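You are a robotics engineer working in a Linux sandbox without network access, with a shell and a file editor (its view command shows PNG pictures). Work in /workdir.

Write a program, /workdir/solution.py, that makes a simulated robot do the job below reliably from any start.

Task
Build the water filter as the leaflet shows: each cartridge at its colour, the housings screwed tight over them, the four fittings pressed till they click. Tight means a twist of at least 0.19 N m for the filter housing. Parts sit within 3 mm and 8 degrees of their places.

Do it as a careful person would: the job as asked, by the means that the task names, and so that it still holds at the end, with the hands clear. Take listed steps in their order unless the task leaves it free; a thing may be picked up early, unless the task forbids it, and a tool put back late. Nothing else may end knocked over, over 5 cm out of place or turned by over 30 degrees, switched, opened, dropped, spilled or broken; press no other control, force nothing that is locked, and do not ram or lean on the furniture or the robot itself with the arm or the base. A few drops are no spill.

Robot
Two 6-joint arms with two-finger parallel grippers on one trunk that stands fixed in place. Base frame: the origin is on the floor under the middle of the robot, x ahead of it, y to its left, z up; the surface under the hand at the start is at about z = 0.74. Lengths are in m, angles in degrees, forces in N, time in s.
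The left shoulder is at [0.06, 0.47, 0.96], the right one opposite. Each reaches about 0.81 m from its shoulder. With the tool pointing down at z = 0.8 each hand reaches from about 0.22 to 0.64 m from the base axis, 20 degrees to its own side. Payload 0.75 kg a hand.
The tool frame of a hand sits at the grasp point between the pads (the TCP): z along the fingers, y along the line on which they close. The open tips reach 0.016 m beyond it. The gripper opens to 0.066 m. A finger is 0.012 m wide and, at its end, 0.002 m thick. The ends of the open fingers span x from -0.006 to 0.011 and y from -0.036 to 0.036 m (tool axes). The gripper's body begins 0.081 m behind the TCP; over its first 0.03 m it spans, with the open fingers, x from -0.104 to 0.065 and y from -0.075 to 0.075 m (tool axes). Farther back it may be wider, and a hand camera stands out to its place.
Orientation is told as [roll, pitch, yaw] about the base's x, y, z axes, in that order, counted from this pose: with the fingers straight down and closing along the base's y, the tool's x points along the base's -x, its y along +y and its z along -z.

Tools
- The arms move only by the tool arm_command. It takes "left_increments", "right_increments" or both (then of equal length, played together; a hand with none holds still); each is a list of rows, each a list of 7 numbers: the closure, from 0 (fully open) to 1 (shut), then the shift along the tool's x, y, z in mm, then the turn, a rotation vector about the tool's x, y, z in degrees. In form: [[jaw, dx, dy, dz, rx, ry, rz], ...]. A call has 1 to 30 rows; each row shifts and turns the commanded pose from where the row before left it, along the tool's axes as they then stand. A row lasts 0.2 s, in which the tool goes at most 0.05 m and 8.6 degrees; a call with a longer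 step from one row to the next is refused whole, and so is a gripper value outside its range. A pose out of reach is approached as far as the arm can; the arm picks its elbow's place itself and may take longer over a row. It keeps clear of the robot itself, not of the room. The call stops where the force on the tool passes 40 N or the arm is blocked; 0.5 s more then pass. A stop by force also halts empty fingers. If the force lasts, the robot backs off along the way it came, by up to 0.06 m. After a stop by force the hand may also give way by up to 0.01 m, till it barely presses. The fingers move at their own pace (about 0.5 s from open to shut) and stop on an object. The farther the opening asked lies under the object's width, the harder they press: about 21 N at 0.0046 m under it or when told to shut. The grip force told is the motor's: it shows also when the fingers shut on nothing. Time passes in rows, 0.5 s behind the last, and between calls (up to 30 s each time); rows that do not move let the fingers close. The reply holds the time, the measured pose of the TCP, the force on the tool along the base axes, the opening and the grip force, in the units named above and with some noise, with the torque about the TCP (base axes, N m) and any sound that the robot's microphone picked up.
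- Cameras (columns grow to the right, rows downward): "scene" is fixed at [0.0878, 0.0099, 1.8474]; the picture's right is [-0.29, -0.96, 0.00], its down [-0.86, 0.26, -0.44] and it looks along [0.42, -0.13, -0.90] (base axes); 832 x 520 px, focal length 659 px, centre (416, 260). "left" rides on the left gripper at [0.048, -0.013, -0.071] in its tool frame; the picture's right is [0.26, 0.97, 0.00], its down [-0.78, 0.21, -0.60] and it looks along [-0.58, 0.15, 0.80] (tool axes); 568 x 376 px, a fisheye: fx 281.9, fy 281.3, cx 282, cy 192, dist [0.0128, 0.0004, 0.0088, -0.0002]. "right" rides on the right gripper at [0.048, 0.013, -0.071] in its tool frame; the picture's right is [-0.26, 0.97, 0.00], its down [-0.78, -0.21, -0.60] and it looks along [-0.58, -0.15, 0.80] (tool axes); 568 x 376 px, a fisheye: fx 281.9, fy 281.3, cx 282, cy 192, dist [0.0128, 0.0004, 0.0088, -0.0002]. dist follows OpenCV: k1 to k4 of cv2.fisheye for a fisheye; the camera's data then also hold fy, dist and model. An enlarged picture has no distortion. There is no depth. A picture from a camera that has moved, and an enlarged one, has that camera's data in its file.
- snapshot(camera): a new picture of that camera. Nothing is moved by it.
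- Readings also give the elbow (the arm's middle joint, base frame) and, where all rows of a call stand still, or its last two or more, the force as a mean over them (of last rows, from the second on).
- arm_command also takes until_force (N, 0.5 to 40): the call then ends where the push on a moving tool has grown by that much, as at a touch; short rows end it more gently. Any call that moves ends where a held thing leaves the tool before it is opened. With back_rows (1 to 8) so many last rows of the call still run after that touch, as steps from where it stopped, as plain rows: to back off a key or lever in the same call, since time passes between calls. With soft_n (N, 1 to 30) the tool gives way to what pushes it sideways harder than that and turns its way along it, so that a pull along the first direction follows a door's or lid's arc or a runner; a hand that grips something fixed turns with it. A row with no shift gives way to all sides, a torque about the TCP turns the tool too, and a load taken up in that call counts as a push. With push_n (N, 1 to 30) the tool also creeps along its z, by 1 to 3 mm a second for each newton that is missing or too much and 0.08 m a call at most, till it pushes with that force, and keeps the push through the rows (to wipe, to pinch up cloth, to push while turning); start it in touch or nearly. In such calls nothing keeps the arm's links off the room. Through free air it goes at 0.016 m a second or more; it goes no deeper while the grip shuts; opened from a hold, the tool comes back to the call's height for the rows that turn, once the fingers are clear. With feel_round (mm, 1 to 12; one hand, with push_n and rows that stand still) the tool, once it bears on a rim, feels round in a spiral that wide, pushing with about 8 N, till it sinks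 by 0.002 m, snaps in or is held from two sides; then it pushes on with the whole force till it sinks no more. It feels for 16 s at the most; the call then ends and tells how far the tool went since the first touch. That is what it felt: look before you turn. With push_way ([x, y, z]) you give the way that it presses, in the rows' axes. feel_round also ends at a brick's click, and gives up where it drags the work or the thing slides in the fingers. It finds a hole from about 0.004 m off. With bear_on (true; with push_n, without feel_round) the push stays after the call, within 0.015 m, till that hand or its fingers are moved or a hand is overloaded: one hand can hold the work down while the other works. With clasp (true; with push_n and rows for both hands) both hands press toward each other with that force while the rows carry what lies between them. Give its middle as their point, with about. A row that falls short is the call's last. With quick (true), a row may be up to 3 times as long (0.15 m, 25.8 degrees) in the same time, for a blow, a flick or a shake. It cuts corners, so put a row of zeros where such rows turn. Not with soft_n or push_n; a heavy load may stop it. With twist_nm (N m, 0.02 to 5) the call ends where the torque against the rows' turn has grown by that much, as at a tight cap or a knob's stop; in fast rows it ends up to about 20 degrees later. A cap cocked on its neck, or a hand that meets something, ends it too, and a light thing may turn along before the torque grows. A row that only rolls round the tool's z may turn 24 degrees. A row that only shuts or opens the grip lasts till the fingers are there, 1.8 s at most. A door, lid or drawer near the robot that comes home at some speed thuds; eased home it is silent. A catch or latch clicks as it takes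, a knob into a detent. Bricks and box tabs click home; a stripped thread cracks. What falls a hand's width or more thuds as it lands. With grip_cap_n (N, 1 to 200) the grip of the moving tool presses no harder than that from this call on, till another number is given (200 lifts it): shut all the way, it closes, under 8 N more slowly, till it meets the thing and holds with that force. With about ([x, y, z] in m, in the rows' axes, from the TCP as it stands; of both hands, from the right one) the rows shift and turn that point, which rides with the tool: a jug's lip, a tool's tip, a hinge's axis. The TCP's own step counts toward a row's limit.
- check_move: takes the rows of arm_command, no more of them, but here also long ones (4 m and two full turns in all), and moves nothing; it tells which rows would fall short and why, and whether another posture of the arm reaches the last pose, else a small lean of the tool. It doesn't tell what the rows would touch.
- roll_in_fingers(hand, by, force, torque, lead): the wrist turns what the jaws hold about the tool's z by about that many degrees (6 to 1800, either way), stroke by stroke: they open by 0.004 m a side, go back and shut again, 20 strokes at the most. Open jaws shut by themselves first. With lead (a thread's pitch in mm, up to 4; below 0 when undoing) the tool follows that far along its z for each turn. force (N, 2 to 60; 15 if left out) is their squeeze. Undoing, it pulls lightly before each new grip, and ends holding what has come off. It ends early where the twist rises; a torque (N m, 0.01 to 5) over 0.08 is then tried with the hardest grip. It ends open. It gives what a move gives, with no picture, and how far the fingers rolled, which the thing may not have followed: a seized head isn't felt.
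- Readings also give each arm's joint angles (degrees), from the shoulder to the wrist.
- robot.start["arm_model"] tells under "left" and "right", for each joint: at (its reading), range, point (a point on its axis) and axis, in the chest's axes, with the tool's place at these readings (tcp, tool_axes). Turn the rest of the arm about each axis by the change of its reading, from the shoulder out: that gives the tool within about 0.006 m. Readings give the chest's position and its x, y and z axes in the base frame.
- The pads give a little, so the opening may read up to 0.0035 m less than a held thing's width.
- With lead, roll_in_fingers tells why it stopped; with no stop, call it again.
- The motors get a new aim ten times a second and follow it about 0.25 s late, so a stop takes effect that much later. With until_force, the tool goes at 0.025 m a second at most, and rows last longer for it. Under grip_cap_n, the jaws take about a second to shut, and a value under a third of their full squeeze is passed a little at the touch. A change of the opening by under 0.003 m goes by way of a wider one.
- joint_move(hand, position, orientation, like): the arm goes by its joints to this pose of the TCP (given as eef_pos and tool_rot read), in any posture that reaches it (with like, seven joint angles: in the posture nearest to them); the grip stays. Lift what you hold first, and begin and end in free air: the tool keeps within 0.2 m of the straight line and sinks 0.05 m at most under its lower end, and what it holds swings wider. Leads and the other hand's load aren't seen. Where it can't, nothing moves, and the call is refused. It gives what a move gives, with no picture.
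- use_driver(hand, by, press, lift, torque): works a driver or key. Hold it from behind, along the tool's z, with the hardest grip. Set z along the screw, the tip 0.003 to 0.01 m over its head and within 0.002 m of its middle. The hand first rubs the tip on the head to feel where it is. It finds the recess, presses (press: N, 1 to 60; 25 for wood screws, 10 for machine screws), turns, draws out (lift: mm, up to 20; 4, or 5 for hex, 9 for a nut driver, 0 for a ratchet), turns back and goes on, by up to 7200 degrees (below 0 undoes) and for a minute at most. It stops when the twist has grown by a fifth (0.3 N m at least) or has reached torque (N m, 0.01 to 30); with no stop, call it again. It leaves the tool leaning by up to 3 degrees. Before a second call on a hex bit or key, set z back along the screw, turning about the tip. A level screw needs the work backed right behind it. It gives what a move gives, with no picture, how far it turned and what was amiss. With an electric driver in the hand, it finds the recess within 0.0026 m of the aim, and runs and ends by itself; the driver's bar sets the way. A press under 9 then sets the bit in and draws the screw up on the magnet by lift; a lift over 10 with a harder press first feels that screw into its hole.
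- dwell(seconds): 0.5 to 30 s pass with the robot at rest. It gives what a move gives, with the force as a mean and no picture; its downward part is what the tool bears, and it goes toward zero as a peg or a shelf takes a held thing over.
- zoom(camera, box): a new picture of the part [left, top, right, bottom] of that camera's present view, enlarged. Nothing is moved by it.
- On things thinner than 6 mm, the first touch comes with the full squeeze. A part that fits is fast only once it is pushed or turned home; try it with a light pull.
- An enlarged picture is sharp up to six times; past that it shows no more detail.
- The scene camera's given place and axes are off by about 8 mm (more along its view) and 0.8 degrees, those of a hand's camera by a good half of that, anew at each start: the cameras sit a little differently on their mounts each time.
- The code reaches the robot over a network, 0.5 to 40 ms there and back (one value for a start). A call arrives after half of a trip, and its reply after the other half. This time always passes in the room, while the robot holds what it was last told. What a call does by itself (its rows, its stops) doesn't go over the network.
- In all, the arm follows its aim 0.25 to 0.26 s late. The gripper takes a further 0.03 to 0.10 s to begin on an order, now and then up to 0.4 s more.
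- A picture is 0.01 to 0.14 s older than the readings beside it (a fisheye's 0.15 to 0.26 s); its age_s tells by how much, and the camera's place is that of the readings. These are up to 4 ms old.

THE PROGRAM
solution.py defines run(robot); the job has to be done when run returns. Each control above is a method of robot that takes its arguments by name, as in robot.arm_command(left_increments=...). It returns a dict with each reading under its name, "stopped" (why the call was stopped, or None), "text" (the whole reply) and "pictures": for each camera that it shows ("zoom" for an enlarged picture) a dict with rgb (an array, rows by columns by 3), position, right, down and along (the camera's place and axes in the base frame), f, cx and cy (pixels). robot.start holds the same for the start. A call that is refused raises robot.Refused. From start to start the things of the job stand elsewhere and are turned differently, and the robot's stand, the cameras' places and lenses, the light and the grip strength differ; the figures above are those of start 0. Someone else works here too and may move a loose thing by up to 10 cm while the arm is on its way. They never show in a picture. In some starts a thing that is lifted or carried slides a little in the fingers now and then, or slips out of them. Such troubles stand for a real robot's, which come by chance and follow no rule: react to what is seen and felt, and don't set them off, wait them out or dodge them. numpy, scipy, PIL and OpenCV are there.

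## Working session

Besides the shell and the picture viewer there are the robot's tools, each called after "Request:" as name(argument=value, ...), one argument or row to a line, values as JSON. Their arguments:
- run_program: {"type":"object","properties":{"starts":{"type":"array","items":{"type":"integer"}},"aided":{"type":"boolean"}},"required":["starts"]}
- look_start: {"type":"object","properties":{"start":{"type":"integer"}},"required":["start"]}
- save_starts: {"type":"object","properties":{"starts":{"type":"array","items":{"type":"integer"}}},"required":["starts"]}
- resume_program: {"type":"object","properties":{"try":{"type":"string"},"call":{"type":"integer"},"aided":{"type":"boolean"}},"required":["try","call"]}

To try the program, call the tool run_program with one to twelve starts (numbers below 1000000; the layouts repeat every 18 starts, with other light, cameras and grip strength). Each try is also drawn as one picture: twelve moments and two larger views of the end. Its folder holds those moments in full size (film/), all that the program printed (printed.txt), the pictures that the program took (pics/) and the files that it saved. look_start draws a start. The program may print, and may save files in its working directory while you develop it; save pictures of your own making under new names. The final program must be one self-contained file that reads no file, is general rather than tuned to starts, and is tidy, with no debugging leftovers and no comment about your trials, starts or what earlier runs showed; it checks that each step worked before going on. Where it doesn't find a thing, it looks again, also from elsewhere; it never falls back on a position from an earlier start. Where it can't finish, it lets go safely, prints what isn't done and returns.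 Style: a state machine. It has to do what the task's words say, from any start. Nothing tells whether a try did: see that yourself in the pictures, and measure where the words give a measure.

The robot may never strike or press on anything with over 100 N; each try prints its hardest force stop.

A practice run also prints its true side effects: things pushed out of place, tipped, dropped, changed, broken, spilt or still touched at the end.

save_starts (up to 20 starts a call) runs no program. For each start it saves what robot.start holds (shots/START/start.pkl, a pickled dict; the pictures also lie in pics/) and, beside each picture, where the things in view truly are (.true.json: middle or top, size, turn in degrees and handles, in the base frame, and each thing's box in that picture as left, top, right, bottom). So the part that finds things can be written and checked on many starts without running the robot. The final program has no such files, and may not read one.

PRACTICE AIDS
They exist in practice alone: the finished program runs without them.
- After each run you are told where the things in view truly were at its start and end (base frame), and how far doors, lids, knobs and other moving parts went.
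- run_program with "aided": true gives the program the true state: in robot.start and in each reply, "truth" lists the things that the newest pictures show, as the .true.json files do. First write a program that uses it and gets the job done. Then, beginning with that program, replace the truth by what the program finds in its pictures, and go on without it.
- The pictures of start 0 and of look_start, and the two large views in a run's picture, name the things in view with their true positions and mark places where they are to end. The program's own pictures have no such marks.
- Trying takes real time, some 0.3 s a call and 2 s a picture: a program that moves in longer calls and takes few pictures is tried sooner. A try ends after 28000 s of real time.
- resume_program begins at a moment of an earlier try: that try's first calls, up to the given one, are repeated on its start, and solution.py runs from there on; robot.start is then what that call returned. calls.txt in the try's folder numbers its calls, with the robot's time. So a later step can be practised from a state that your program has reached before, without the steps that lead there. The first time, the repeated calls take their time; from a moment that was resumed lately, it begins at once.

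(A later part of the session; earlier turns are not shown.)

```bash
cd /workdir; cat src/h_slide.py src/i_skills.py
```

```text
# -------------------------------------------------------------------------- moving the board

@dataclass
class Hold:
    """One hand's grip on a block of the board."""
    arm: Arm
    grasp: np.ndarray       # the tool's pose in the frame of the board
    width: float


@dataclass
class Slide:
    """Both hands take the board by its blocks and slide it, with all that is on it."""
    move: np.ndarray
    holds: list
    blockers: list          # parts that must be out of the way first
    cost: float


class Mover:
    """Plans slides of the board.  The base is too heavy to carry, but it rides on the board."""

    LONG_BLOCK = [((x, -105.3), 37.5, azimuth) for x in (-274, -255, -235, -216, -197) for azimuth in (0, 180)]
    SQUARE_BLOCK = [((205.2, -105.5), 51, azimuth) for azimuth in (0, 90, 180, 270)]
    NEAREST = 0.265         # the blocks stay this far ahead, for the hands to clear the trunk

    def __init__(self, world, planner):
        self.world, self.planner = world, planner
        self.hardships = {}

    def hardship(self, move):
        """How hard the job is with the board shifted by so much."""
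        base, planner = shift(move) @ self.world.base.pose, self.planner
        key = tuple(base[:2, [0, 3]].round(2).ravel())
        if key not in self.hardships:
            built = planner.assembled(base) + [(TRUNK, np.eye(4))]
            strokes = [planner.best_stroke(base, place, built[:k + 1] + built[k + 2:]) for k, place in enumerate(BOSSES)]
            costs = [np.inf if stroke is None else (stroke.lean > 0) * (130 * DEG / (stroke.first - stroke.last)) ** 2 for stroke in strokes]
            costs += [2 * planner.costs_at(kind, [base @ seat.pose], built, 0.04).min() for kind, seat in FITTING_SEATS.items()]
            self.hardships[key] = np.minimum(costs, 30).sum()
        return self.hardships[key]

    def best_hold(self, arm, grips, move, parts, fees):
        """The hold on a block that costs least, with that cost and the parts that are in its way."""
        world, planner, best = self.world, self.planner, (np.inf, None, [])
        for place, width, azimuth in grips:
            axes = np.array([leaned(azimuth * DEG, lean * DEG) for lean in (0, -15, 15, -30, 30)])
            grasps = np.array([frame(turn, np.array([*place, 8]) * MM - turn @ PINCH) for turn in axes])
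            tools = world.board.pose @ grasps
            costs = planner.tool_costs(arm, tools, width * MM, planner.obstacles(*parts), HOVER)
            with world.supposing(move):
                costs += planner.tool_costs(arm, shift(move) @ tools, width * MM, planner.obstacles(*parts), HOVER, True)
            centres, radii, room = gripper_balls(opening_for(width * MM))
            points = np.concatenate([place_points(raised(tools, lift), centres) for lift in (0, 0.02)], 1)
            met = np.array([np.min(part.distance(points) - np.tile(radii + room, 2), 1) < 3 * MM for part in parts]).reshape(-1, len(axes))
            costs += fees @ met
            k = costs.argmin()
            if costs[k] < best[0]:
                best = costs[k], Hold(arm, grasps[k], width * MM), [part for part, hit in zip(parts, met[:, k]) if hit]
        return best

    def slide(self, move, fixed=()):
        """A slide by so much, or None.  The fixed parts can't be put aside."""
        world, board = self.world, self.world.board
        parts = [part for part in world.parts if part.known and part.parent is None]
        fees = np.array([1000.0 if part in fixed else 1.0 for part in parts])
        holds = [self.best_hold(arm, grips, move, parts, fees) for arm, grips in zip(world.arms, (self.SQUARE_BLOCK, self.LONG_BLOCK))]
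        blockers, cost = holds[0][2] + holds[1][2], 2 + 5 * norm(move) + holds[0][0] + holds[1][0]
        for part, fee in zip(parts, fees):
            local = apply(inverse(board.pose), part.points)
            ahead = local[:, 1] * np.sign(move @ board.pose[:3, 1])
            swept = np.any((np.abs(local[:, 0]) < 0.33) & (ahead > 0.168) & (ahead < 0.18 + norm(move)) & (local[:, 2] < 0))
            if part not in blockers and (swept or (part not in fixed and self.planner.is_crowded(part, move))):
                blockers, cost = blockers + [part], cost + fee
        return Slide(move, [hold for _, hold, _ in holds], blockers, cost) if cost < 1000 else None

    def nearer(self, fixed):
        """The slide toward the robot that pays best, or None."""
        board = self.world.board.pose
        most = min(apply(board, np.array(HOLDERS) * MM)[:, 0].min() - self.NEAREST, 0.11)
        least, best = self.hardship(np.zeros(3)), None
        for length in [length for length in (0.03, 0.06, 0.085) if length < most - 0.01] + [most]:
            move = -unit(board[:3, 1] * (1, 1, 0)) * length
            slide = self.slide(move, fixed) if least > 2.5 and length > 0.02 and self.hardship(move) + 2 < least else None
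            if slide is not None and slide.cost + self.hardship(move) < least:
                least, best = slide.cost + self.hardship(move), slide
        return best

    def hand_spaces(self, slide):
        """The room that the hands need on the blocks, as shapes."""
        shapes = []
        for hold in slide.holds:
            centres, radii, _ = gripper_balls(opening_for(hold.width))
            balls = apply(self.world.board.pose @ hold.grasp, centres)[:, None] + radii[:, None, None] * np.vstack([np.eye(3), -np.eye(3)])
            shapes.append(Shape().hull(balls.reshape(-1, 3) / MM))
        return shapes


# ------------------------------------------------------------------------------------ skills

NUDGED = (spread(0.5 * MM, 0.1 * MM, 0.05 * DEG, 0.2 * DEG), spread(8 * MM, 1 * MM, 0.3 * DEG, 3 * DEG))
SLID = [np.diag([*np.array(slip) * MM, *np.array(swing) * DEG])          # in the fingers, about the pinch
        for slip, swing in (((0.8, 0.4, 0.8), (1, 2, 1)), ((5, 1, 5), (6, 10, 6)), ((7, 1, 7), (10, 35, 10)))]
LOOSE_THREAD = 930 * DEG        # so far a housing turns freely
TIGHT, JAMMED = 0.37, 0.62      # N m, as read with the wrist's own friction


class Setback(Exception):
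    """Something did not work out; the job looks again and goes on from what it sees."""


def cube(centre, half):
    return centre + np.vstack([np.eye(3), -np.eye(3)]) * half


class Skills:
    """What the arms can do."""

    def __init__(self, world, planner):
        self.world, self.planner = world, planner

    # -- getting about

    def go(self, arm, posture):
        """Takes the arm to a posture through free air."""
        if not arm.aim_known:
            arm.reset_aim()
        path = self.planner.route(arm, posture)
        if path is None:
            raise Setback("no free way for the arm")
        if not arm.follow(path, rest=1):
            raise Setback("the arm was stopped on its way")
        if np.abs(arm.angles - posture).max() > 8 * DEG:
            arm.command([], rest=5)
            if np.abs(arm.angles - posture).max() > 8 * DEG:
                arm.aim, arm.aim_known = arm.readings, False
                raise Setback("the arm did not arrive")

    def park(self, arm):
        """Takes the arm to its side, out of the scene camera's view."""
        posture = np.array([72 if arm.side == "left" else -72, -18, 102, 0, 96, 0]) * DEG
        if np.abs(arm.angles - posture).max() > 0.2:
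            self.go(arm, posture)
            arm.aim_known = False

    def nearest_arm(self, point):
        return min(self.world.arms, key=lambda arm: norm(point - arm.shoulder))

    def call(self, arm):
        """Makes room for this arm; the first time, it learns where its fingers and camera truly are."""
        world = self.world
        for other in world.arms:
            if other is not arm:
                self.park(other)
        if arm.calibrated:
            return
        earlier = []
        for _ in range(3):
            posture = self.planner.viewpoint(arm, world.base.middle, 0.22, earlier)
            if posture is None:
                break
            earlier.append(posture)
            self.go(arm, posture)
            self.see_fingers(arm)
            view = arm.look(world.base.points)
            if world.measure(view, world.base, 3) is False:
                self.find_base(view)
            world.take_white(view)
        arm.calibrated = True

    # -- looking

    def see_fingers(self, arm):
        view = arm.look(apply(arm.pose, [(0, 0.05, -0.02), (0, -0.05, -0.02), (0, 0, 0.03)]))
        self.world.measure(view, self.world.fingers[arm], 3, fitter=Fitter(view, [(finger_edges(arm.gap), np.eye(4))], np.zeros(3)))

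    def find_again(self, view, thing):
        if self.world.track(view, thing, NUDGED) is False:
            thing.known = False
            raise Setback(f"the {thing.kind.name} is not where it was")

    def find_base(self, view):
        self.find_again(view, self.world.base)

    def aim_camera(self, point, distance):
        """Brings the nearer hand camera to bear on a point; returns its arm, or None."""
        arm = self.nearest_arm(point)
        self.call(arm)
        posture = self.planner.viewpoint(arm, point, distance, [arm.angles])
        if posture is not None:
            self.go(arm, posture)
            return arm
        return None

    def see_loose(self, arm, thing):
        world = self.world
        view = arm.look(cube(thing.middle, thing.radius + 0.02))
        doubts = [world.rest_doubt(thing, thing.pose, across, across / thing.radius) for across in (0.7 * MM, 6 * MM)]
        if world.track(view, thing, [0.4 * doubts[0], doubts[1]]) is False:
            thing.known = False
            world.mirages.append((thing.kind, thing.middle))
            raise Setback(f"the {thing.kind.name} is not where it was")

    def check_hold(self, leg):
        arm, thing = leg.arm, leg.thing
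        if arm.gap < 4 * MM:
            arm.held, thing.known = None, False
            thing.pass_to(None)
            raise Setback(f"the {thing.kind.name} slipped out of the fingers")

    def see_held(self, leg, view):
        self.check_hold(leg)
        thing = leg.thing
        to_middle = twist_map(PINCH, apply(thing.local, thing.pivot), np.eye(3))
        return self.world.track(view, thing, [to_middle @ doubt for doubt in SLID])

    def see_stop(self, leg):
        """Measures what is held against what it is to go on or in."""
        arm, stop = leg.arm, leg.stop
        view = arm.look(np.vstack([leg.thing.points, cube(stop.pose[:3, 3], 0.06 if stop.support else 0.0)]))
        if stop.support is not None:
            self.find_again(view, stop.support)
        self.see_held(leg, view)

    def see_seated(self, arm, thing):
        view = arm.look(np.vstack([thing.points, cube(thing.pose[:3, 3], 0.06)]))
        self.find_base(view)
        return self.world.track(view, thing, (spread(1 * MM, tilt=2 * DEG), spread(5 * MM, tilt=8 * DEG)))

    # -- picking

    def take_hold(self, arm, tool, width, name):
        """Comes down to the tool pose and shuts the fingers on something of this width."""
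        arm.settle(raised(tool, 0.018), 3 * MM, PINCH, 1)
        arm.line(tool, 0.006)
        arm.settle(tool, 1.5 * MM, PINCH, 2)
        if norm(apply(arm.pose, PINCH) - apply(tool, PINCH)) < 6 * MM:
            arm.grip(0)
            if abs(arm.gap + 1.5 * MM - width) < 4.5 * MM:
                return
        self.planner.barred.append((arm, tool))
        self.let_go(arm, width)
        raise Setback(f"the fingers missed the {name}")

    def let_go(self, arm, width):
        arm.grip(opening_for(width))
        arm.held = None
        arm.line(raised(arm.pose, HOVER), 0.012, rest=1)

    def pick(self, leg):
        arm, thing, planner = leg.arm, leg.thing, self.planner
        self.call(arm)
        arm.jaw = 1 - opening_for(leg.width) / OPEN
        height = HOVER if np.isfinite(planner.strain(arm, (thing.pose @ leg.grasp)[None], (HOVER,))) else 0.025
        self.go(arm, arm.solve(raised(thing.pose @ leg.grasp, height)))
        for above in (height, 0.018):
            if above < height:
                arm.settle(raised(thing.pose @ leg.grasp, height), 5 * MM, PINCH, 1)
                arm.line(raised(thing.pose @ leg.grasp, above), 0.012, rest=1)
            self.see_loose(arm, thing)
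            tool = thing.pose @ leg.grasp
            if planner.tool_costs(arm, raised(tool, GRAZE + 1 * MM)[None], leg.width, planner.obstacles(thing), 0.02, True)[0] == np.inf:
                raise Setback(f"the {thing.kind.name} needs another grasp")
        leg.origin = Stop(None, thing.pose, 0.0)
        self.take_hold(arm, tool, leg.width, thing.kind.name)
        arm.held = thing
        thing.pass_to(arm)
        self.centre_in_hand(leg)
        arm.line(raised(arm.pose, height), 0.012, rest=1)
        if not self.see_held(leg, arm.look(thing.points)):
            planner.barred.append((arm, tool))

    @staticmethod
    def centre_in_hand(leg):
        """Shutting the fingers has pushed the part into line with them."""
        thing, planned = leg.thing, inverse(leg.grasp)
        change = twist_between(thing.local, planned, PINCH) * (0, 1, 0, 0.7, 0, 0.7)
        thing.local = moved(thing.local, change, PINCH)
        thing.loosen(np.diag([0.7 * MM, 0.7 * MM, 0.7 * MM, 3 * DEG, 2.5 * DEG, 3 * DEG]))

    # -- putting

    def bring(self, leg):
        """Brings the held part over its stop and lines it up there."""
        arm, thing = leg.arm, leg.thing
        for height in (0.022, 0.022, 0.005) if leg.stop.depth else (0.022,):
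            stop = self.planner.fit_stop(leg, [leg.stop])
            if stop is None:
                leg.failures += 1
                raise Setback(f"the {thing.kind.name} can't be put there as it is held")
            leg.stop = stop
            tool = raised(stop.pose, stop.depth + height) @ inverse(thing.local)
            distance, angle = gap_between(arm.pose, tool)
            if distance > 0.035 or angle > 12 * DEG:
                self.go(arm, arm.solve(tool))
            elif distance > 3 * MM or angle > 1.5 * DEG:
                arm.line(tool, 0.006, rest=1)
            else:
                continue
            self.see_stop(leg)

    @staticmethod
    def height_over(leg):
        thing, stop = leg.thing, leg.stop
        return (inverse(stop.pose) @ thing.pose)[2, 3] if stop.support else thing.middle[2] - apply(stop.pose, thing.pivot)[2]

    def lower(self, leg, aside):
        """Lowers the part onto or into its stop; returns how far above its place it stays."""
        arm, thing, stop = leg.arm, leg.thing, leg.stop
        rest = shift(aside) @ stop.pose @ inverse(thing.local)
        arm.settle(raised(rest, self.height_over(leg)), (0.7 if stop.depth else 4) * MM, thing.local[:3, 3], 2)
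        stages = [(stop.depth - 0.006, 0.003), (min(stop.depth - 0.006, 0.008), 0.01), (-0.004, 0.004)]
        for height, step in stages if stop.depth else [(-0.003, 0.005)]:
            if self.height_over(leg) > height + 1 * MM:
                arm.line(raised(rest, height), step, free=False)
                if self.height_over(leg) > max(height, 0) + 4.5 * MM:
                    break
        return self.height_over(leg)

    def put(self, leg):
        """Sets the held part in its stop, and keeps hold of it."""
        arm, thing = leg.arm, leg.thing
        for attempt in range(6):
            self.bring(leg)
            stop = leg.stop
            aside = 1.3 * MM * (attempt > 1) * rot_z(attempt * np.pi / 2) @ unit((thing.middle - arm.camera.pose[:3, 3]) * (1, 1, 0))
            if self.lower(leg, aside) < 7 * MM or not stop.depth:
                return self.check_hold(leg)
            arm.line(raised(arm.pose, stop.depth + 0.012 - self.height_over(leg)), 0.006, rest=1)
            thing.loosen(spread(1 * MM, tilt=2 * DEG))
            self.see_stop(leg)
        leg.failures += 1
        raise Setback(f"the {thing.kind.name} does not go in")

    @staticmethod
    def press(leg):
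        """Presses straight down till it clicks."""
        for force in (6, 11, 17, 24, 32):
            if not leg.arm.clicked:
                leg.arm.push(-UP * force, leg.thing.pose[:3, 3])

    def leave(self, leg):
        """Eases off, lets go of the part and draws back."""
        arm, thing, base = leg.arm, leg.thing, self.world.base
        arm.push(-UP * 1.5, thing.pose[:3, 3] if leg.stop.depth else thing.middle, rows=2)
        thing.pass_to(base if leg.stop.support is base else None)
        self.let_go(arm, leg.width)

    # -- screwing

    def screw_tool(self, stroke, azimuth):
        return self.world.base.pose @ self.planner.screw_grasp(stroke.place, stroke.lean, azimuth)

    def see_boss(self, stroke):
        self.find_base(stroke.arm.look(cube(apply(self.world.base.pose, np.array([*stroke.place, 0]) * MM), 0.11)))

    def span(self, stroke):
        """Brings the open fingers round the top of a housing."""
        arm = stroke.arm
        self.call(arm)
        arm.jaw = 0.0
        self.go(arm, arm.solve(raised(self.screw_tool(stroke, stroke.at), 0.035)))
        self.see_boss(stroke)
        arm.settle(raised(self.screw_tool(stroke, stroke.at), 0.035), 3 * MM, PINCH, 1)
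        arm.line(self.screw_tool(stroke, stroke.at), 0.009)

    def swing(self, stroke, azimuth, **options):
        """Turns the hand about the housing's axis to this azimuth."""
        arm = stroke.arm
        azimuths = np.linspace(stroke.at, azimuth, int(abs(azimuth - stroke.at) / (7 * DEG)) + 2)
        postures = np.array([arm.solve(self.screw_tool(stroke, each)) for each in azimuths])
        if stroke.lean:
            arrived = arm.follow(postures[1:], careful=True, **options)
        else:
            arrived = arm.roll(stroke.at - azimuth, **options)
        stroke.at = azimuth if arrived else azimuths[norm(postures - arm.angles).argmin()]
        return arrived

    def turn(self, stroke, loose):
        """One stroke, brisk for this angle and then by feel.  Returns the angle and whether the twist ended it."""
        arm, torque, firm = stroke.arm, 0.0, False
        if not arm.aim_known:
            arm.reset_aim()
        if stroke.at - stroke.last < 15 * DEG:
            self.swing(stroke, stroke.first)
            self.see_boss(stroke)
        arm.settle(self.screw_tool(stroke, stroke.at), 2 * MM, PINCH, 2)
        arm.grip(0)
        if abs(arm.gap - 53 * MM) > 4 * MM:
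            self.let_go(arm, OPEN)
            raise Setback("the fingers missed the housing")
        begin = stroke.at
        if not stroke.lean:
            arm.push(-UP * 3, arm.pose[:3, 3], rows=1)
        while stroke.at > stroke.last and not firm:
            brisk = (loose or 0) - (begin - stroke.at)
            if brisk > 20 * DEG:
                arrived = self.swing(stroke, max(stroke.last, stroke.at - brisk), twist_nm=0.7 if stroke.lean else 0.4)
            else:
                gently = torque > 0.16 or (loose is None and stroke.at == begin)
                arrived = self.swing(stroke, max(stroke.last, stroke.at - (5 if gently else 13) * DEG))
            torque = arm.twist / np.cos(stroke.lean)
            firm = not arrived or torque > (JAMMED if brisk > 20 * DEG and stroke.lean else TIGHT)
        arm.grip(OPEN)
        return begin - stroke.at, firm and (torque > TIGHT or brisk > 20 * DEG)

    # -- sliding the board

    def see_block(self, hold):
        block = apply(self.world.board.pose @ hold.grasp, PINCH)
        self.find_again(hold.arm.look(cube(block, 0.08)), self.world.board)

    def slide(self, slide):
        """Takes the board by its blocks with both hands and slides it."""
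        board, riders, holding = self.world.board, self.world.riders()[1:], []
        arms = [hold.arm for hold in slide.holds]
        for arm in arms[::-1]:
            if not arm.calibrated:
                self.call(arm)
        try:
            for hold in slide.holds:
                hold.arm.jaw = 1 - opening_for(hold.width) / OPEN
                self.go(hold.arm, hold.arm.solve(raised(board.pose @ hold.grasp, HOVER)))
                self.see_block(hold)
                hold.arm.settle(raised(board.pose @ hold.grasp, HOVER), 5 * MM, PINCH, 1)
                self.take_hold(hold.arm, board.pose @ hold.grasp, hold.width, "block")
                holding.append(hold)
            before = np.mean([apply(arm.pose, PINCH) for arm in arms], 0)
            count = int(norm(slide.move) / 0.005) + 1
            drive({arm: arm.aims(arm.straight(shift(slide.move) @ arm.pose, count), True) for arm in arms}, rest=2)
            move = (np.mean([apply(arm.pose, PINCH) for arm in arms], 0) - before) * (1, 1, 0)
        finally:
            for hold in holding:
                hold.arm.push(UP * 0.1, apply(hold.arm.pose, PINCH), rows=1)
            for hold in holding:
                self.let_go(hold.arm, hold.width)
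        for thing in riders:
            thing.pass_to(board)
        board.local = shift(move) @ board.local
        board.loosen(spread(2 * MM, 0.2 * MM, 0.1 * DEG, 0.5 * DEG))
        try:
            for hold in slide.holds:
                self.see_block(hold)
        finally:
            for thing in riders:
                thing.pass_to(None)
```

```bash
cd /workdir; cat src/j_job.py; cat dev/dbg.py dev/plan.py dev/all.sh dev/ck.py dev/show.sh build.py
```

```text
# ----------------------------------------------------------------------------- state machine

HOME = 0.035                # so near to where it stood the board is to end


@dataclass(eq=False)
class Step:
    """One thing to be done; steps of one stage may be taken in any order."""
    stage: int
    kind: Kind
    seat: Seat
    thing: Thing = None     # the part, once it sits in this place
    turned: float = 0.0     # how far a housing has been screwed on
    firm: bool = False      # whether the twist ended the last stroke
    proofs: int = 0         # fresh grips in a row that could hardly turn it
    done: bool = False


class Job:
    """Each state is a method that returns the next state, or None at the end."""

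    PATIENCE = 14           # setbacks and legs that one step may take

    def __init__(self, robot):
        self.world = World(robot)
        self.planner = Planner(self.world)
        self.mover = Mover(self.world, self.planner)
        self.skills = Skills(self.world, self.planner)
        self.steps = [Step(0, kind, seat) for kind, seat in CARTRIDGE_SEATS.items()]
        self.steps += [Step(1, HOUSING, seat) for seat in HOUSING_SEATS]
        self.steps += [Step(2 + number, kind, seat) for number, (kind, seat) in enumerate(FITTING_SEATS.items())]
        self.step = self.leg = self.slide = self.stroke = self.board_home = None
        self.efforts, self.slides, self.inspections, self.ready = 0, 0, 0, False
        self.put_aside, self.searched = [], []

    def run(self, state):
        while state is not None:
            try:
                state = state()
            except (Setback, self.world.robot.Refused) as trouble:
                print(f"Setback: {trouble}.")
                self.efforts += 1
                state = self.choose if self.efforts < self.PATIENCE + 6 else self.report

    def holding(self):
        return self.leg is not None and self.leg.arm.held is not None

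    def loose(self, kind=None):
        return [part for part in self.world.parts if part.parent is None and kind in (None, part.kind)]

    def seat_of(self, part):
        return next(step.seat for step in self.steps if step.kind is part.kind)

    def due(self):
        """The steps that may be taken now; of the housings, the farthest comes first."""
        left = [step for step in self.steps if not step.done]
        due = [step for step in left if step.thing is not None] or [step for step in left if step.stage == left[0].stage]
        if due and due[0].kind is HOUSING:
            places = [apply(self.world.base.pose, step.seat.pose[:3, 3]) for step in due]
            return [due[np.argmax([norm(place - self.skills.nearest_arm(place).shoulder) for place in places])]]
        return due

    # -- finding things

    def look_round(self):
        """Clears the view and finds everything whose place isn't known."""
        world = self.world
        for arm in world.arms:
            self.skills.park(arm)
        world.survey()
        if not (world.base.known and world.board.known):
            raise Setback("the base or its board is not to be seen")
        return self.choose if self.holding() or all(part.known for part in world.parts) else self.search

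    def search(self):
        """Looks with the hand cameras, in one more place, for parts that the scene camera doesn't show."""
        world = self.world
        kinds = [step.kind for step in self.due()] if self.ready else GRIPS
        missing = [part for part in self.loose() if not part.known and part.kind in kinds]
        spots = [apply(world.board.pose, (x, y, 0)) for x in (-0.38, -0.19, 0, 0.19, 0.38) for y in (-0.14, 0.02, 0.18)]
        left = [number for number in range(len(spots)) if number not in self.searched]
        if not missing or not self.ready:
            self.searched = []
            return self.plan
        if not left:
            self.searched = []
            self.efforts += 3
            raise Setback(f"the {missing[0].kind.name} is not to be found")
        self.searched.append(min(left, key=lambda number: norm(spots[number] - missing[0].middle)))
        spot = spots[self.searched[-1]]
        arm = self.skills.aim_camera(spot, 0.24)
        if arm is not None:
            view = arm.look(cube(spot, 0.15))
            for part in missing:
                world.find(view, part, spot)
        return self.search

    # -- deciding

    def choose(self):
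        """Checks that things still are where they were."""
        world = self.world
        if self.holding():
            self.skills.check_hold(self.leg)
            self.leg.failures += 1
            if self.leg.failures > 2 or self.efforts >= self.PATIENCE:
                return self.set_down
            return self.put if world.base.known else self.look_round
        if self.efforts >= self.PATIENCE or (world.base.known and not self.due()):
            return self.inspect
        if world.base.known:
            world.refresh()
        kinds = [step.kind for step in self.due()] if self.ready else GRIPS
        if not (world.base.known and world.board.known) or any(not part.known for part in self.loose() if part.kind in kinds):
            return self.look_round
        return self.plan

    def plan(self):
        """Plans the next leg of the job."""
        due = self.due()
        if not due:
            return self.choose
        if not self.ready:
            return self.make_room
        if due[0].thing is not None:
            self.step = due[0]
            return self.screw
        choices = [(step, part) for step in due for part in self.loose(step.kind) if part.known]
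        legs = [(leg, step) for step, part in choices for leg in [self.best_leg(part, step.seat)] if leg is not None]
        if legs:
            self.leg, self.step = min(legs, key=lambda entry: entry[0].cost)
            return self.pick
        step, part = choices[self.efforts % len(choices)]
        if self.efforts % 2 and self.neighbour_aside(part, part.middle, apply(self.world.base.pose, step.seat.pose[:3, 3])):
            return self.pick
        self.ready = self.efforts != 4
        arm = self.skills.aim_camera(part.middle, 0.13 + part.radius)
        if arm is not None:
            self.skills.see_loose(arm, part)
        raise Setback(f"no way to take the {part.kind.name}")

    def best_leg(self, part, seat):
        """A cartridge that lies may be stood up on either end."""
        leg = self.planner.next_leg(part, seat)
        if part.kind in CARTRIDGE_SEATS and part.pose[2, 2] < 0.7:
            flip = frame(UPSIDE_DOWN, 2 * part.pivot)
            part.local = part.local @ flip
            other = self.planner.next_leg(part, seat)
            if other is not None and (leg is None or other.cost < leg.cost):
                return other
            part.local = part.local @ flip
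        return leg

    def aside(self, part, keep_out, move):
        """Plans to put a part out of the way, twice at the most; returns whether there is such a leg."""
        self.leg = self.planner.leg_aside(part, self.seat_of(part), keep_out, move) if self.put_aside.count(part) < 2 else None
        self.put_aside += [part] * (1 if self.leg else 2)
        return self.leg is not None

    def neighbour_aside(self, spared, *places):
        """Plans to take the nearest other loose part away from these places."""
        keep_out = [Shape().lathe([(0, 100), (200, 100)], np.append(place[:2], TABLE) / MM) for place in places]
        near = [(part.distance(np.array(places)).min(), part) for part in self.loose() if part.known and part is not spared]
        return any(self.aside(part, keep_out, np.zeros(3)) for gap, part in sorted(near, key=lambda entry: entry[0]) if gap < 0.11)

    def make_room(self):
        """Before the work: the base within easy reach, and the small parts clear of it."""
        world = self.world
        self.skills.call(self.skills.nearest_arm(world.base.middle))
        if self.board_home is None:
            self.board_home = world.board.middle
        fixed = [part for part in world.parts if self.put_aside.count(part) > 1]
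        self.slide = self.mover.nearer(fixed) if self.slides < 2 and self.efforts < 10 else None
        if self.slide and self.slide.blockers:
            spaces = self.mover.hand_spaces(self.slide)
            return self.pick if self.aside(self.slide.blockers[0], spaces, self.slide.move) else self.make_room
        if self.slide:
            return self.move_board
        for part in self.loose() if self.efforts < 10 else []:
            if part.known and part.kind in FITTING_SEATS and self.planner.is_crowded(part, np.zeros(3)) and self.aside(part, [], np.zeros(3)):
                return self.pick
        self.ready, self.efforts = True, 5 * any(step.done for step in self.steps)
        return self.choose

    # -- acting

    def move_board(self):
        self.skills.slide(self.slide)
        self.slides += 1
        return self.look_round

    def pick(self):
        self.skills.pick(self.leg)
        return self.put

    def put(self):
        self.leg.arm.clicked = False
        self.skills.put(self.leg)
        return self.seat if self.leg.stop.support is self.world.base else self.release

    def set_down(self):
        """Puts down a part that can't go where it was meant to."""
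        leg, planner = self.leg, self.planner
        level = [stop for stop in planner.stopovers(leg.thing, planner.obstacles(leg.thing)) if stop.support is None]
        stop = planner.fit_stop(leg, level + [leg.origin])
        if stop is not None and leg.failures < 6:
            leg.stop = stop
            self.skills.put(leg)
        return self.release

    def release(self):
        """Leaves a part at a stop on its way."""
        leg = self.leg
        self.efforts += 1
        self.skills.leave(leg)
        leg.thing.pass_to(None)
        leg.thing.loosen(spread(1 * MM, tilt=3 * DEG))
        self.skills.see_loose(leg.arm, leg.thing)
        return self.choose

    def seat(self):
        """Leaves a part on the base, a fitting pressed home, and checks how it sits."""
        leg, step, part = self.leg, self.step, self.leg.thing
        if step.kind in FITTING_SEATS:
            self.skills.press(leg)
        self.skills.leave(leg)
        step.thing = part
        try:
            seen = self.skills.see_seated(leg.arm, part)
        except Setback:
            seen = None
        if not self.sits_well(step, seen) or (step.kind in FITTING_SEATS and not leg.arm.clicked):
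            step.thing = None
            part.pass_to(None)
            raise Setback(f"the {part.kind.name} does not sit in its place")
        part.put(step.seat.pose, spread(0.5 * MM, tilt=0.5 * DEG), self.world.base)
        if step.kind is not HOUSING:
            step.done, self.efforts = True, 0
        return self.choose

    @staticmethod
    def sits_well(step, seen):
        miss = inverse(step.seat.pose) @ step.thing.local
        offset = np.abs(apply(miss, step.thing.pivot) - step.thing.pivot)
        turned = not step.kind.round and abs(heading(miss[:3, 0])) > 6.5 * DEG
        near = offset.max() < (10 if step.kind is HOUSING else 6.5) * MM
        return seen is not False and near and miss[2, 2] > np.cos(8 * DEG) and not turned

    def screw(self):
        """Brings a hand to a housing that stands on its thread."""
        place = self.step.seat.place
        inside = [step.thing for step in self.steps if step.seat.place == place]
        self.stroke = self.planner.best_stroke(self.world.base.pose, place, self.planner.obstacles(*inside))
        if self.stroke is None or self.stroke.first - self.stroke.last < 60 * DEG:
            if self.neighbour_aside(None, self.step.thing.middle):
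                return self.pick
        if self.stroke is None:
            raise Setback("no room to turn the housing")
        self.skills.span(self.stroke)
        return self.turn

    def turn(self):
        """One stroke.  The housing is tight once fresh grips can hardly turn it; a leaning hand feels less well."""
        step, needed = self.step, 3 if self.stroke.lean else 1
        angle, step.firm = self.skills.turn(self.stroke, None if step.firm else LOOSE_THREAD - step.turned)
        step.turned += max(angle, 5 * DEG)
        step.proofs = step.proofs + 1 if step.firm and angle < 22 * DEG else 0
        tight = step.proofs >= needed + 3 * (step.turned < LOOSE_THREAD)
        if not tight and step.turned < 2 * LOOSE_THREAD:
            return self.turn
        self.skills.let_go(self.stroke.arm, OPEN)
        if not tight:
            step.thing.pass_to(None)
            step.thing, step.turned, step.firm, step.proofs = None, 0.0, False, 0
            self.efforts += 3
            raise Setback("a housing does not get tight")
        step.thing.local = raised(step.seat.pose, -5.8 * MM)
        step.done, self.efforts = True, 0
        return self.choose

    # -- ending

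    def inspect(self):
        """Checks that the fittings still sit in their places; one that doesn't is done again."""
        world, skills = self.world, self.skills
        for arm in world.arms:
            skills.park(arm)
        if self.due() or self.inspections == 2:
            return self.tidy
        self.inspections += 1
        view = world.close_up(np.vstack([step.thing.points for step in self.steps]))
        skills.find_base(view)
        for step in self.steps:
            if step.kind in FITTING_SEATS and world.is_there(view, step.thing) is False:
                arm = skills.aim_camera(step.thing.middle, 0.13 + step.thing.radius)
                seen = None if arm is None else skills.see_seated(arm, step.thing)
                if not self.sits_well(step, seen):
                    step.thing.pass_to(None)
                    step.thing, step.done = None, False
                    raise Setback(f"the {step.kind.name} has left its place")
        return self.tidy

    def tidy(self):
        """Slides the board back to where it stood, and takes the hands away."""
        world = self.world
        for arm in world.arms:
            self.skills.park(arm)
        if self.board_home is None or not world.base.known:
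            return self.report
        if not world.board.known or not world.track(world.close_up(world.board.points), world.board, NUDGED):
            world.find(world.overview(), world.board)
        move = (self.board_home - world.board.middle) * (1, 1, 0)
        self.slide = self.mover.slide(move, world.parts) if world.board.known and norm(move) > HOME and self.slides < 5 else None
        if self.slide is None:
            return self.report
        self.skills.slide(self.slide)
        self.slides += 1
        return self.tidy

    def report(self):
        if self.holding():
            self.skills.let_go(self.leg.arm, self.leg.width)
        left = [step.kind.name for step in self.steps if not step.done]
        if self.board_home is not None and norm(self.board_home - self.world.board.middle) > HOME:
            left.append("putting the board back")
        print(f"Not done: {', '.join(left)}." if left else "The filter is built.")


def run(robot):
    job = Job(robot)
    job.run(job.look_round)
"""dev hooks: logging, overlays, checkpoints. Nothing here goes into the final file."""
import sys,core,pickle,time,os,traceback,builtins
from core import *
import shapefit
np.set_printoptions(precision=1,suppress=True,linewidth=220)
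S=dict(n=0,calls=0,job=None,t=0,f=None,last=None,verbose=False)
def log(*a,show=False):
    if S['f'] is None: S['f']=open('log.txt','a')
    print(f"[{S['calls']} t{S['t']:.0f}]",*a,file=S['f'],flush=True)
    if show or S['verbose']: builtins.print(f"[{S['calls']}]",*a)
core.print=lambda *a: log(*a,show=not str(a[0]).startswith('Setback'))
class Rob:
    def __init__(s,r): s._r=r; s.start=r.start; s.Refused=r.Refused
    def __getattr__(s,k):
        f=getattr(s._r,k)
        def g(**kw):
            r=f(**kw); S['calls']+=1; S['t']=r.get('time_s') or S['t']
            if r.get('truth'): S['truth']=r['truth']; pickle.dump((S['calls'],r['truth']),open('truth.pkl','ab'))
            h=[l[:170] for l in r['text'].split('\n') if not l.startswith(('time_s','left_','right_','chest','stops so','stopped')) and 'joints allow' not in l] if k not in('zoom','snapshot') else []
            if h or r.get('stopped'): log('  !!',*h,(r.get('stopped') or '')[:110])
            return r
        return g
def wrap_(cls,name,before=None,after=None):
    f=getattr(cls,name)
    def g(self,*a,**k):
        if before: before(self,*a,**k)
        r=f(self,*a,**k)
        if after: after(r,self,*a,**k)
        return r
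    g.__name__=name; setattr(cls,name,g)
def keep(r,self,*a,**k): S['last']=(self,r)
wrap_(Fitter,'refine',after=keep)
def m0(self,view,thing,*a,**k): S['last']=None; S['p0']=inverse(view.camera.pose)@thing.pose; S['c0']=view.camera.pose
def m1(r,self,view,thing,*a,**k):
    if S['last'] is None: log('    see',thing.kind.name,r); return
    F,m=S['last']; tw=twist_between(S['c0']@S['p0'],m.pose,apply(m.pose,thing.pivot)); S['n']+=1
    log(f"    see#{S['n']}",thing.kind.name,r,f'sup {m.support:.2f} n {m.count} st {m.strain:.1f}',tw[:3]/MM,tw[3:]/DEG)
    if view.camera is not self.camera or not r:
        try: cv2.imwrite(f"v{S['n']:03d}.jpg",shapefit.draw(F,m.pose,crop=False,size=568)[...,::-1],[1,80])
        except Exception as e: log('draw',e)
wrap_(World,'measure',m0,m1)
def line1(r,self,goal,*a,**k):
    t=twist_between(goal,self.pose,goal[:3,3]); log('   line z',round(goal[2,3],4),'err',t[:3]/MM,t[3:]/DEG,'F',self.reply[self.side+'_contact_force'])
wrap_(Arm,'line',after=line1)
def cmd1(r,s,aims,rest=0,**k):
    pickle.dump((S['calls'],s.side,s.aim,s.readings,S.get('prev'),rest,s.aim_known,s.reply[s.side+'_contact_force'],s.reply[s.side+'_wrist_torque'],s.held is not None,sys._getframe(2).f_code.co_name),open('cmd.pkl','ab'))
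wrap_(Arm,'command',lambda s,*a,**k:S.update(prev=(s.aim,s.readings)),cmd1)
def go1(r,self,arm,q):
    goal=arm.tool_at(q); t=twist_between(goal,arm.pose,goal[:3,3]); log('   go',arm.side,(q/DEG).round().astype(int),'err',t[:3]/MM,t[3:]/DEG)
wrap_(Skills,'go',after=go1)
wrap_(Arm,'grip',after=lambda r,s,o,**k: log('   grip',round(o,4),'gap',s.gap,s.reply[s.side+'_finger_force'],'F',s.reply[s.side+'_contact_force']))
def push1(r,s,force,*a,**k):
    th=s.held; log('   push',force,'F',s.reply[s.side+'_contact_force'],'' if th is None else (inverse(S['job'].world.base.pose)@th.pose)[:3,3]/MM)
wrap_(Arm,'push',after=push1)
wrap_(Skills,'lower',after=lambda r,s,leg,*a: log('  lower ->',round(r/MM,1),'off',(inverse(leg.stop.pose)@leg.thing.pose)[:3,3]/MM))
def seated(r,s,arm,th): log('  seated',th.kind.name,r,th.local[:3,3]/MM,'tilt %.1f yaw %.1f'%(np.degrees(np.arccos(min(th.local[2,2],1))),heading(th.local[:3,0])/DEG))
wrap_(Skills,'see_seated',after=seated)
wrap_(World,'is_there',after=lambda r,s,v,th: r is False and log('    not there',th.kind.name,round(S['last'][1].support,2),S['last'][1].count))
wrap_(Planner,'best_stroke',after=lambda r,*a: log('  stroke',r and (r.arm.side,round(r.lean/DEG),round((r.first-r.last)/DEG))))
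wrap_(Skills,'swing',after=lambda r,s,st,az,**k: log('   swing at %.0f twist %.2f'%(st.at/DEG,st.arm.twist/np.cos(st.lean)),'F',st.arm.force,'err',(apply(st.arm.pose,PINCH)-apply(s.screw_tool(st,st.at),PINCH))/MM))
wrap_(Skills,'turn',after=lambda r,s,st,*a: log('  turn %.0f+%.0f'%(S['job'].step.turned/DEG,r[0]/DEG),r[1]))
def drv(aims,*a,f=core.drive,**k):
    r=f(aims,*a,**k)
    if len(aims)>1: log('   both',r,*[(s.pose[:3,3]/MM,s.force,s.gap) for s in aims])
    return r
core.drive=drv
wrap_(Mover,'nearer',after=lambda r,*a: log('  nearer',r and (r.move.round(3).tolist(),[p.kind.name for p in r.blockers],round(r.cost,1))))
def places(r,w): log('  survey',*[f"{t.kind.name.split()[-1][:3]}{'' if t.known else '?'}({t.middle[0]*1e3:.0f},{t.middle[1]*1e3:.0f},{t.middle[2]*1e3:.0f};{np.degrees(np.arccos(np.clip(t.pose[2,2],-1,1))):.0f})" for t in w.things],'yaw %.0f'%(heading(w.base.pose[:,0])/DEG))
wrap_(World,'survey',after=places)
def desc(leg):
    a=leg.thing.pose@leg.grasp; T=leg.stop.pose@leg.grasp; s=leg.stop.support
    return f"{leg.thing.kind.name} {leg.arm.side} w{leg.width/MM:.0f} {np.degrees(np.arccos(-a[2,2])):.0f}>{np.degrees(np.arccos(-T[2,2])):.0f} {'table' if s is None else s.kind.name} c{leg.cost:.1f}"
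def save(job,state):
    W=job.world; rb=W.robot; W.robot=None; P=job.planner.grasps; job.planner.grasps=None
    for a in W.arms: a.robot=None
    class Pk(pickle.Pickler):
        def persistent_id(s,o):
            if isinstance(o,Kind): return ('k',o.name)
            if isinstance(o,np.ndarray) and o.ndim==3 and o.dtype==np.uint8: return ('z',o.shape)
    Pk(open(f"ck{S['calls']}.pkl",'wb')).dump((job,state,S['n']))
    W.robot=rb; job.planner.grasps=P
    for a in W.arms: a.robot=rb
def load(path,robot):
    kinds={k.name:k for k in vars(core).values() if isinstance(k,Kind)}
    class U(pickle.Unpickler):
        def persistent_load(s,p): return kinds[p[1]] if p[0]=='k' else np.zeros(p[1],np.uint8)
    job,state,S['n']=U(open(path,'rb')).load(); W=job.world; W.robot=robot; job.planner.grasps={k:Grasps(k) for k in GRIPS}
    for a in W.arms: a.robot=robot
    for t in W.things: t.shape=t.kind.shape
    S['calls']=int(path.split('ck')[-1][:-4]); return job,state
class Halt(BaseException): pass
def hook_states(until):
    for name in [n for n,f in vars(Job).items() if callable(f) and n in STATES]:
        def b(self,name=name):
            if until and until(self,name): raise Halt
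            log(name.upper(),desc(self.leg) if name=='pick' else self.slide.move.round(3).tolist() if name=='move_board' else ''); save(self,name)
        wrap_(Job,name,b)
STATES='look_round choose pick put screw tidy inspect move_board search set_down seat release'.split()
def main(robot,ck=None,until=None,verbose=False):
    S['verbose']=verbose; R=Rob(robot); t=time.time(); c=time.process_time(); hook_states(until)
    try:
        if ck: job,state=load(ck,R); S['job']=job; job.run(getattr(job,state))
        else: job=S['job']=Job(R); job.run(job.look_round)
    except Halt: pass
    except Exception: log(traceback.format_exc()[-700:],show=True)
    log(f"END t{S['t']:.0f} real {time.time()-t:.0f} cpu {time.process_time()-c:.0f}",''.join('x' if s.done else '.' for s in S['job'].steps),'setbacks',open('log.txt').read().count('Setback:'),show=True)
from fake import *
def load(n):
    R=type('R',(),{})(); R.start=pickle.load(open(f'/workdir/shots/{n}/start.pkl','rb')); W=World(R); poses,W.clothes=pickle.load(open(f'w{n}.pkl','rb'))
    for th,(k,p) in zip(W.things,poses): th.known=k; th.put(p,spread(.002))
    return W
def desc(leg,th):
    if leg is None: return 'NONE'
    a=th.pose@leg.grasp; T=leg.stop.pose@leg.grasp
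    return f"{leg.arm.side[0]}{np.degrees(np.arccos(-a[2,2])):.0f}>{np.degrees(np.arccos(-T[2,2])):.0f}{'t' if leg.stop.support is None else 'h' if leg.stop.support.kind is BOARD else ''}"
def seat_of(th): return CARTRIDGE_SEATS.get(th.kind) or FITTING_SEATS.get(th.kind) or HOUSING_SEATS[1]
nm=lambda th: th.kind.name.split()[-1][:2]
def prepare(W,P,out):
    M=Mover(W,P); aside=[]
    for k in range(9):
        d=M.nearer([p for p in W.parts if aside.count(p)>1])
        if d is None: break
        if d.blockers:
            th=d.blockers[0]; leg=P.leg_aside(th,seat_of(th),M.hand_spaces(d),d.move); out.append(f'clear-{nm(th)}:{desc(leg,th)}'); aside+=[th]*(1 if leg else 2)
            if leg: th.put(leg.stop.pose,spread(.001))
        else:
            for t in W.riders(): t.local=shift(d.move)@t.local
            out.append(f'SLIDE({d.move[0]*100:.1f};{d.cost:.1f})')
    for th in W.parts[6:]:
        if P.is_crowded(th,np.zeros(3)):
            leg=P.leg_aside(th,seat_of(th),[],np.zeros(3)); out.append(f'early-{nm(th)}:{desc(leg,th)}')
            if leg: th.put(leg.stop.pose,spread(.001))
if __name__=='__main__':
  P=None
  for n in map(int,sys.argv[1:]):
    W=load(n); t=time.time()
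    if P is None: P=Planner(W)
    P.world=W; out=[]; prepare(W,P,out); out.append(f'{time.time()-t:.0f}s')
    def do(th,seat):
        o=[]
        for k in range(4):
            leg=P.next_leg(th,seat); o.append(desc(leg,th)+(f'({leg.cost:.1f})' if leg and k==0 else ''))
            if leg is None or leg.stop.support is W.base: break
            th.put(leg.stop.pose,spread(.001))
        th.put(seat.pose,spread(.001),W.base); out.append(nm(th)+':'+','.join(o))
    for th in W.parts[:3]: do(th,CARTRIDGE_SEATS[th.kind])
    seats=sorted(HOUSING_SEATS,key=lambda s:-norm(apply(W.base.pose,s.pose[:3,3])-W.arms[0].shoulder))
    for th,seat in zip(sorted(W.parts[3:6],key=lambda t:t.middle[0]),seats):
        do(th,seat); inner=[c for c in W.parts[:3] if CARTRIDGE_SEATS[c.kind].place==seat.place]
        s=P.best_stroke(W.base.pose,seat.place,P.obstacles(th,*inner)); out.append('[NONE]' if s is None else f'[{s.arm.side[0]}{s.lean/DEG:.0f}/{(s.first-s.last)/DEG:.0f}]')
    for th in W.parts[6:]: do(th,FITTING_SEATS[th.kind])
    print(n,f'{time.time()-t:.0f}s',*out,flush=True)
(python3 $1 0 1 2 3 4 6 7 > /tmp/a.txt 2>&1 &  python3 $1 8 9 10 11 14 15 16 17 > /tmp/b.txt 2>&1; wait); cat /tmp/a.txt /tmp/b.txt | cut -c1-420
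import dbg,sys
from core import *
from types import SimpleNamespace as NS
np.set_printoptions(precision=3,suppress=True,linewidth=200)
def ck(path):
    job,state=dbg.load('/workdir/runs/'+path,NS(Refused=KeyError)); return job,job.world,job.planner
def why(W,P,th,top=5):
    G=P.grasps[th.kind]; print(th.kind.name,th.middle,'z',th.pose[:3,2])
    for arm in W.arms:
        w=G.way_in(th.pose[2,:3]); tools=th.pose@G.poses; reach=w&np.isfinite(P.strain(arm,tools,(0,.025))); res=[]
        for j in np.nonzero(reach)[0]:
            c,r,room=gripper_balls(opening_for(G.widths[j])); pts=place_points(tools[j:j+1],c)
            g=[(P.clearance(pts,r+room,[])[0],'table')]+[(P.clearance(pts,r+room,[(t.shape,t.pose)])[0],t.kind.name) for t in W.known(th)]+[(P.clearance(pts,r+room,[(W.clothes,np.eye(4))])[0],'cloth'),(P.clearance(pts,r+room,[(TRUNK,np.eye(4))])[0],'trunk')]
            m=min(g,key=lambda e:e[0]); res.append((float(round(m[0]/MM,1)),m[1],round(G.widths[j]/MM),round(np.degrees(np.arccos(-tools[j,2,2])))))
        print('  ',arm.side,'dist %.3f'%norm((th.middle-arm.shoulder)[:2]),'reach',reach.sum(),sorted(res)[::-1][:top])
# usage: show.sh RUN START [from call] [to call] [pattern]
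awk -v a=${3:-0} -v b=${4:-99999} '{n=substr($1,2)+0; if(n>=a&&n<=b)print}' /workdir/runs/$1_start$2/log.txt | grep -E "${5:-PICK|Setback|MOVE_|TIDY|INSPECT|SET_DOWN|SEARCH|seated|stroke|END|heard: (pop|thud|crack)|Traceback}" | sed 's/  */ /g' | cut -c1-${W:-130}
import glob,sys
src=''.join(open(f).read() for f in sorted(glob.glob('/workdir/src/*.py')))
open('/workdir/dev/core.py','w').write(src)
if len(sys.argv)>1 and sys.argv[1]=='final': open('/workdir/solution.py','w').write(src)
```

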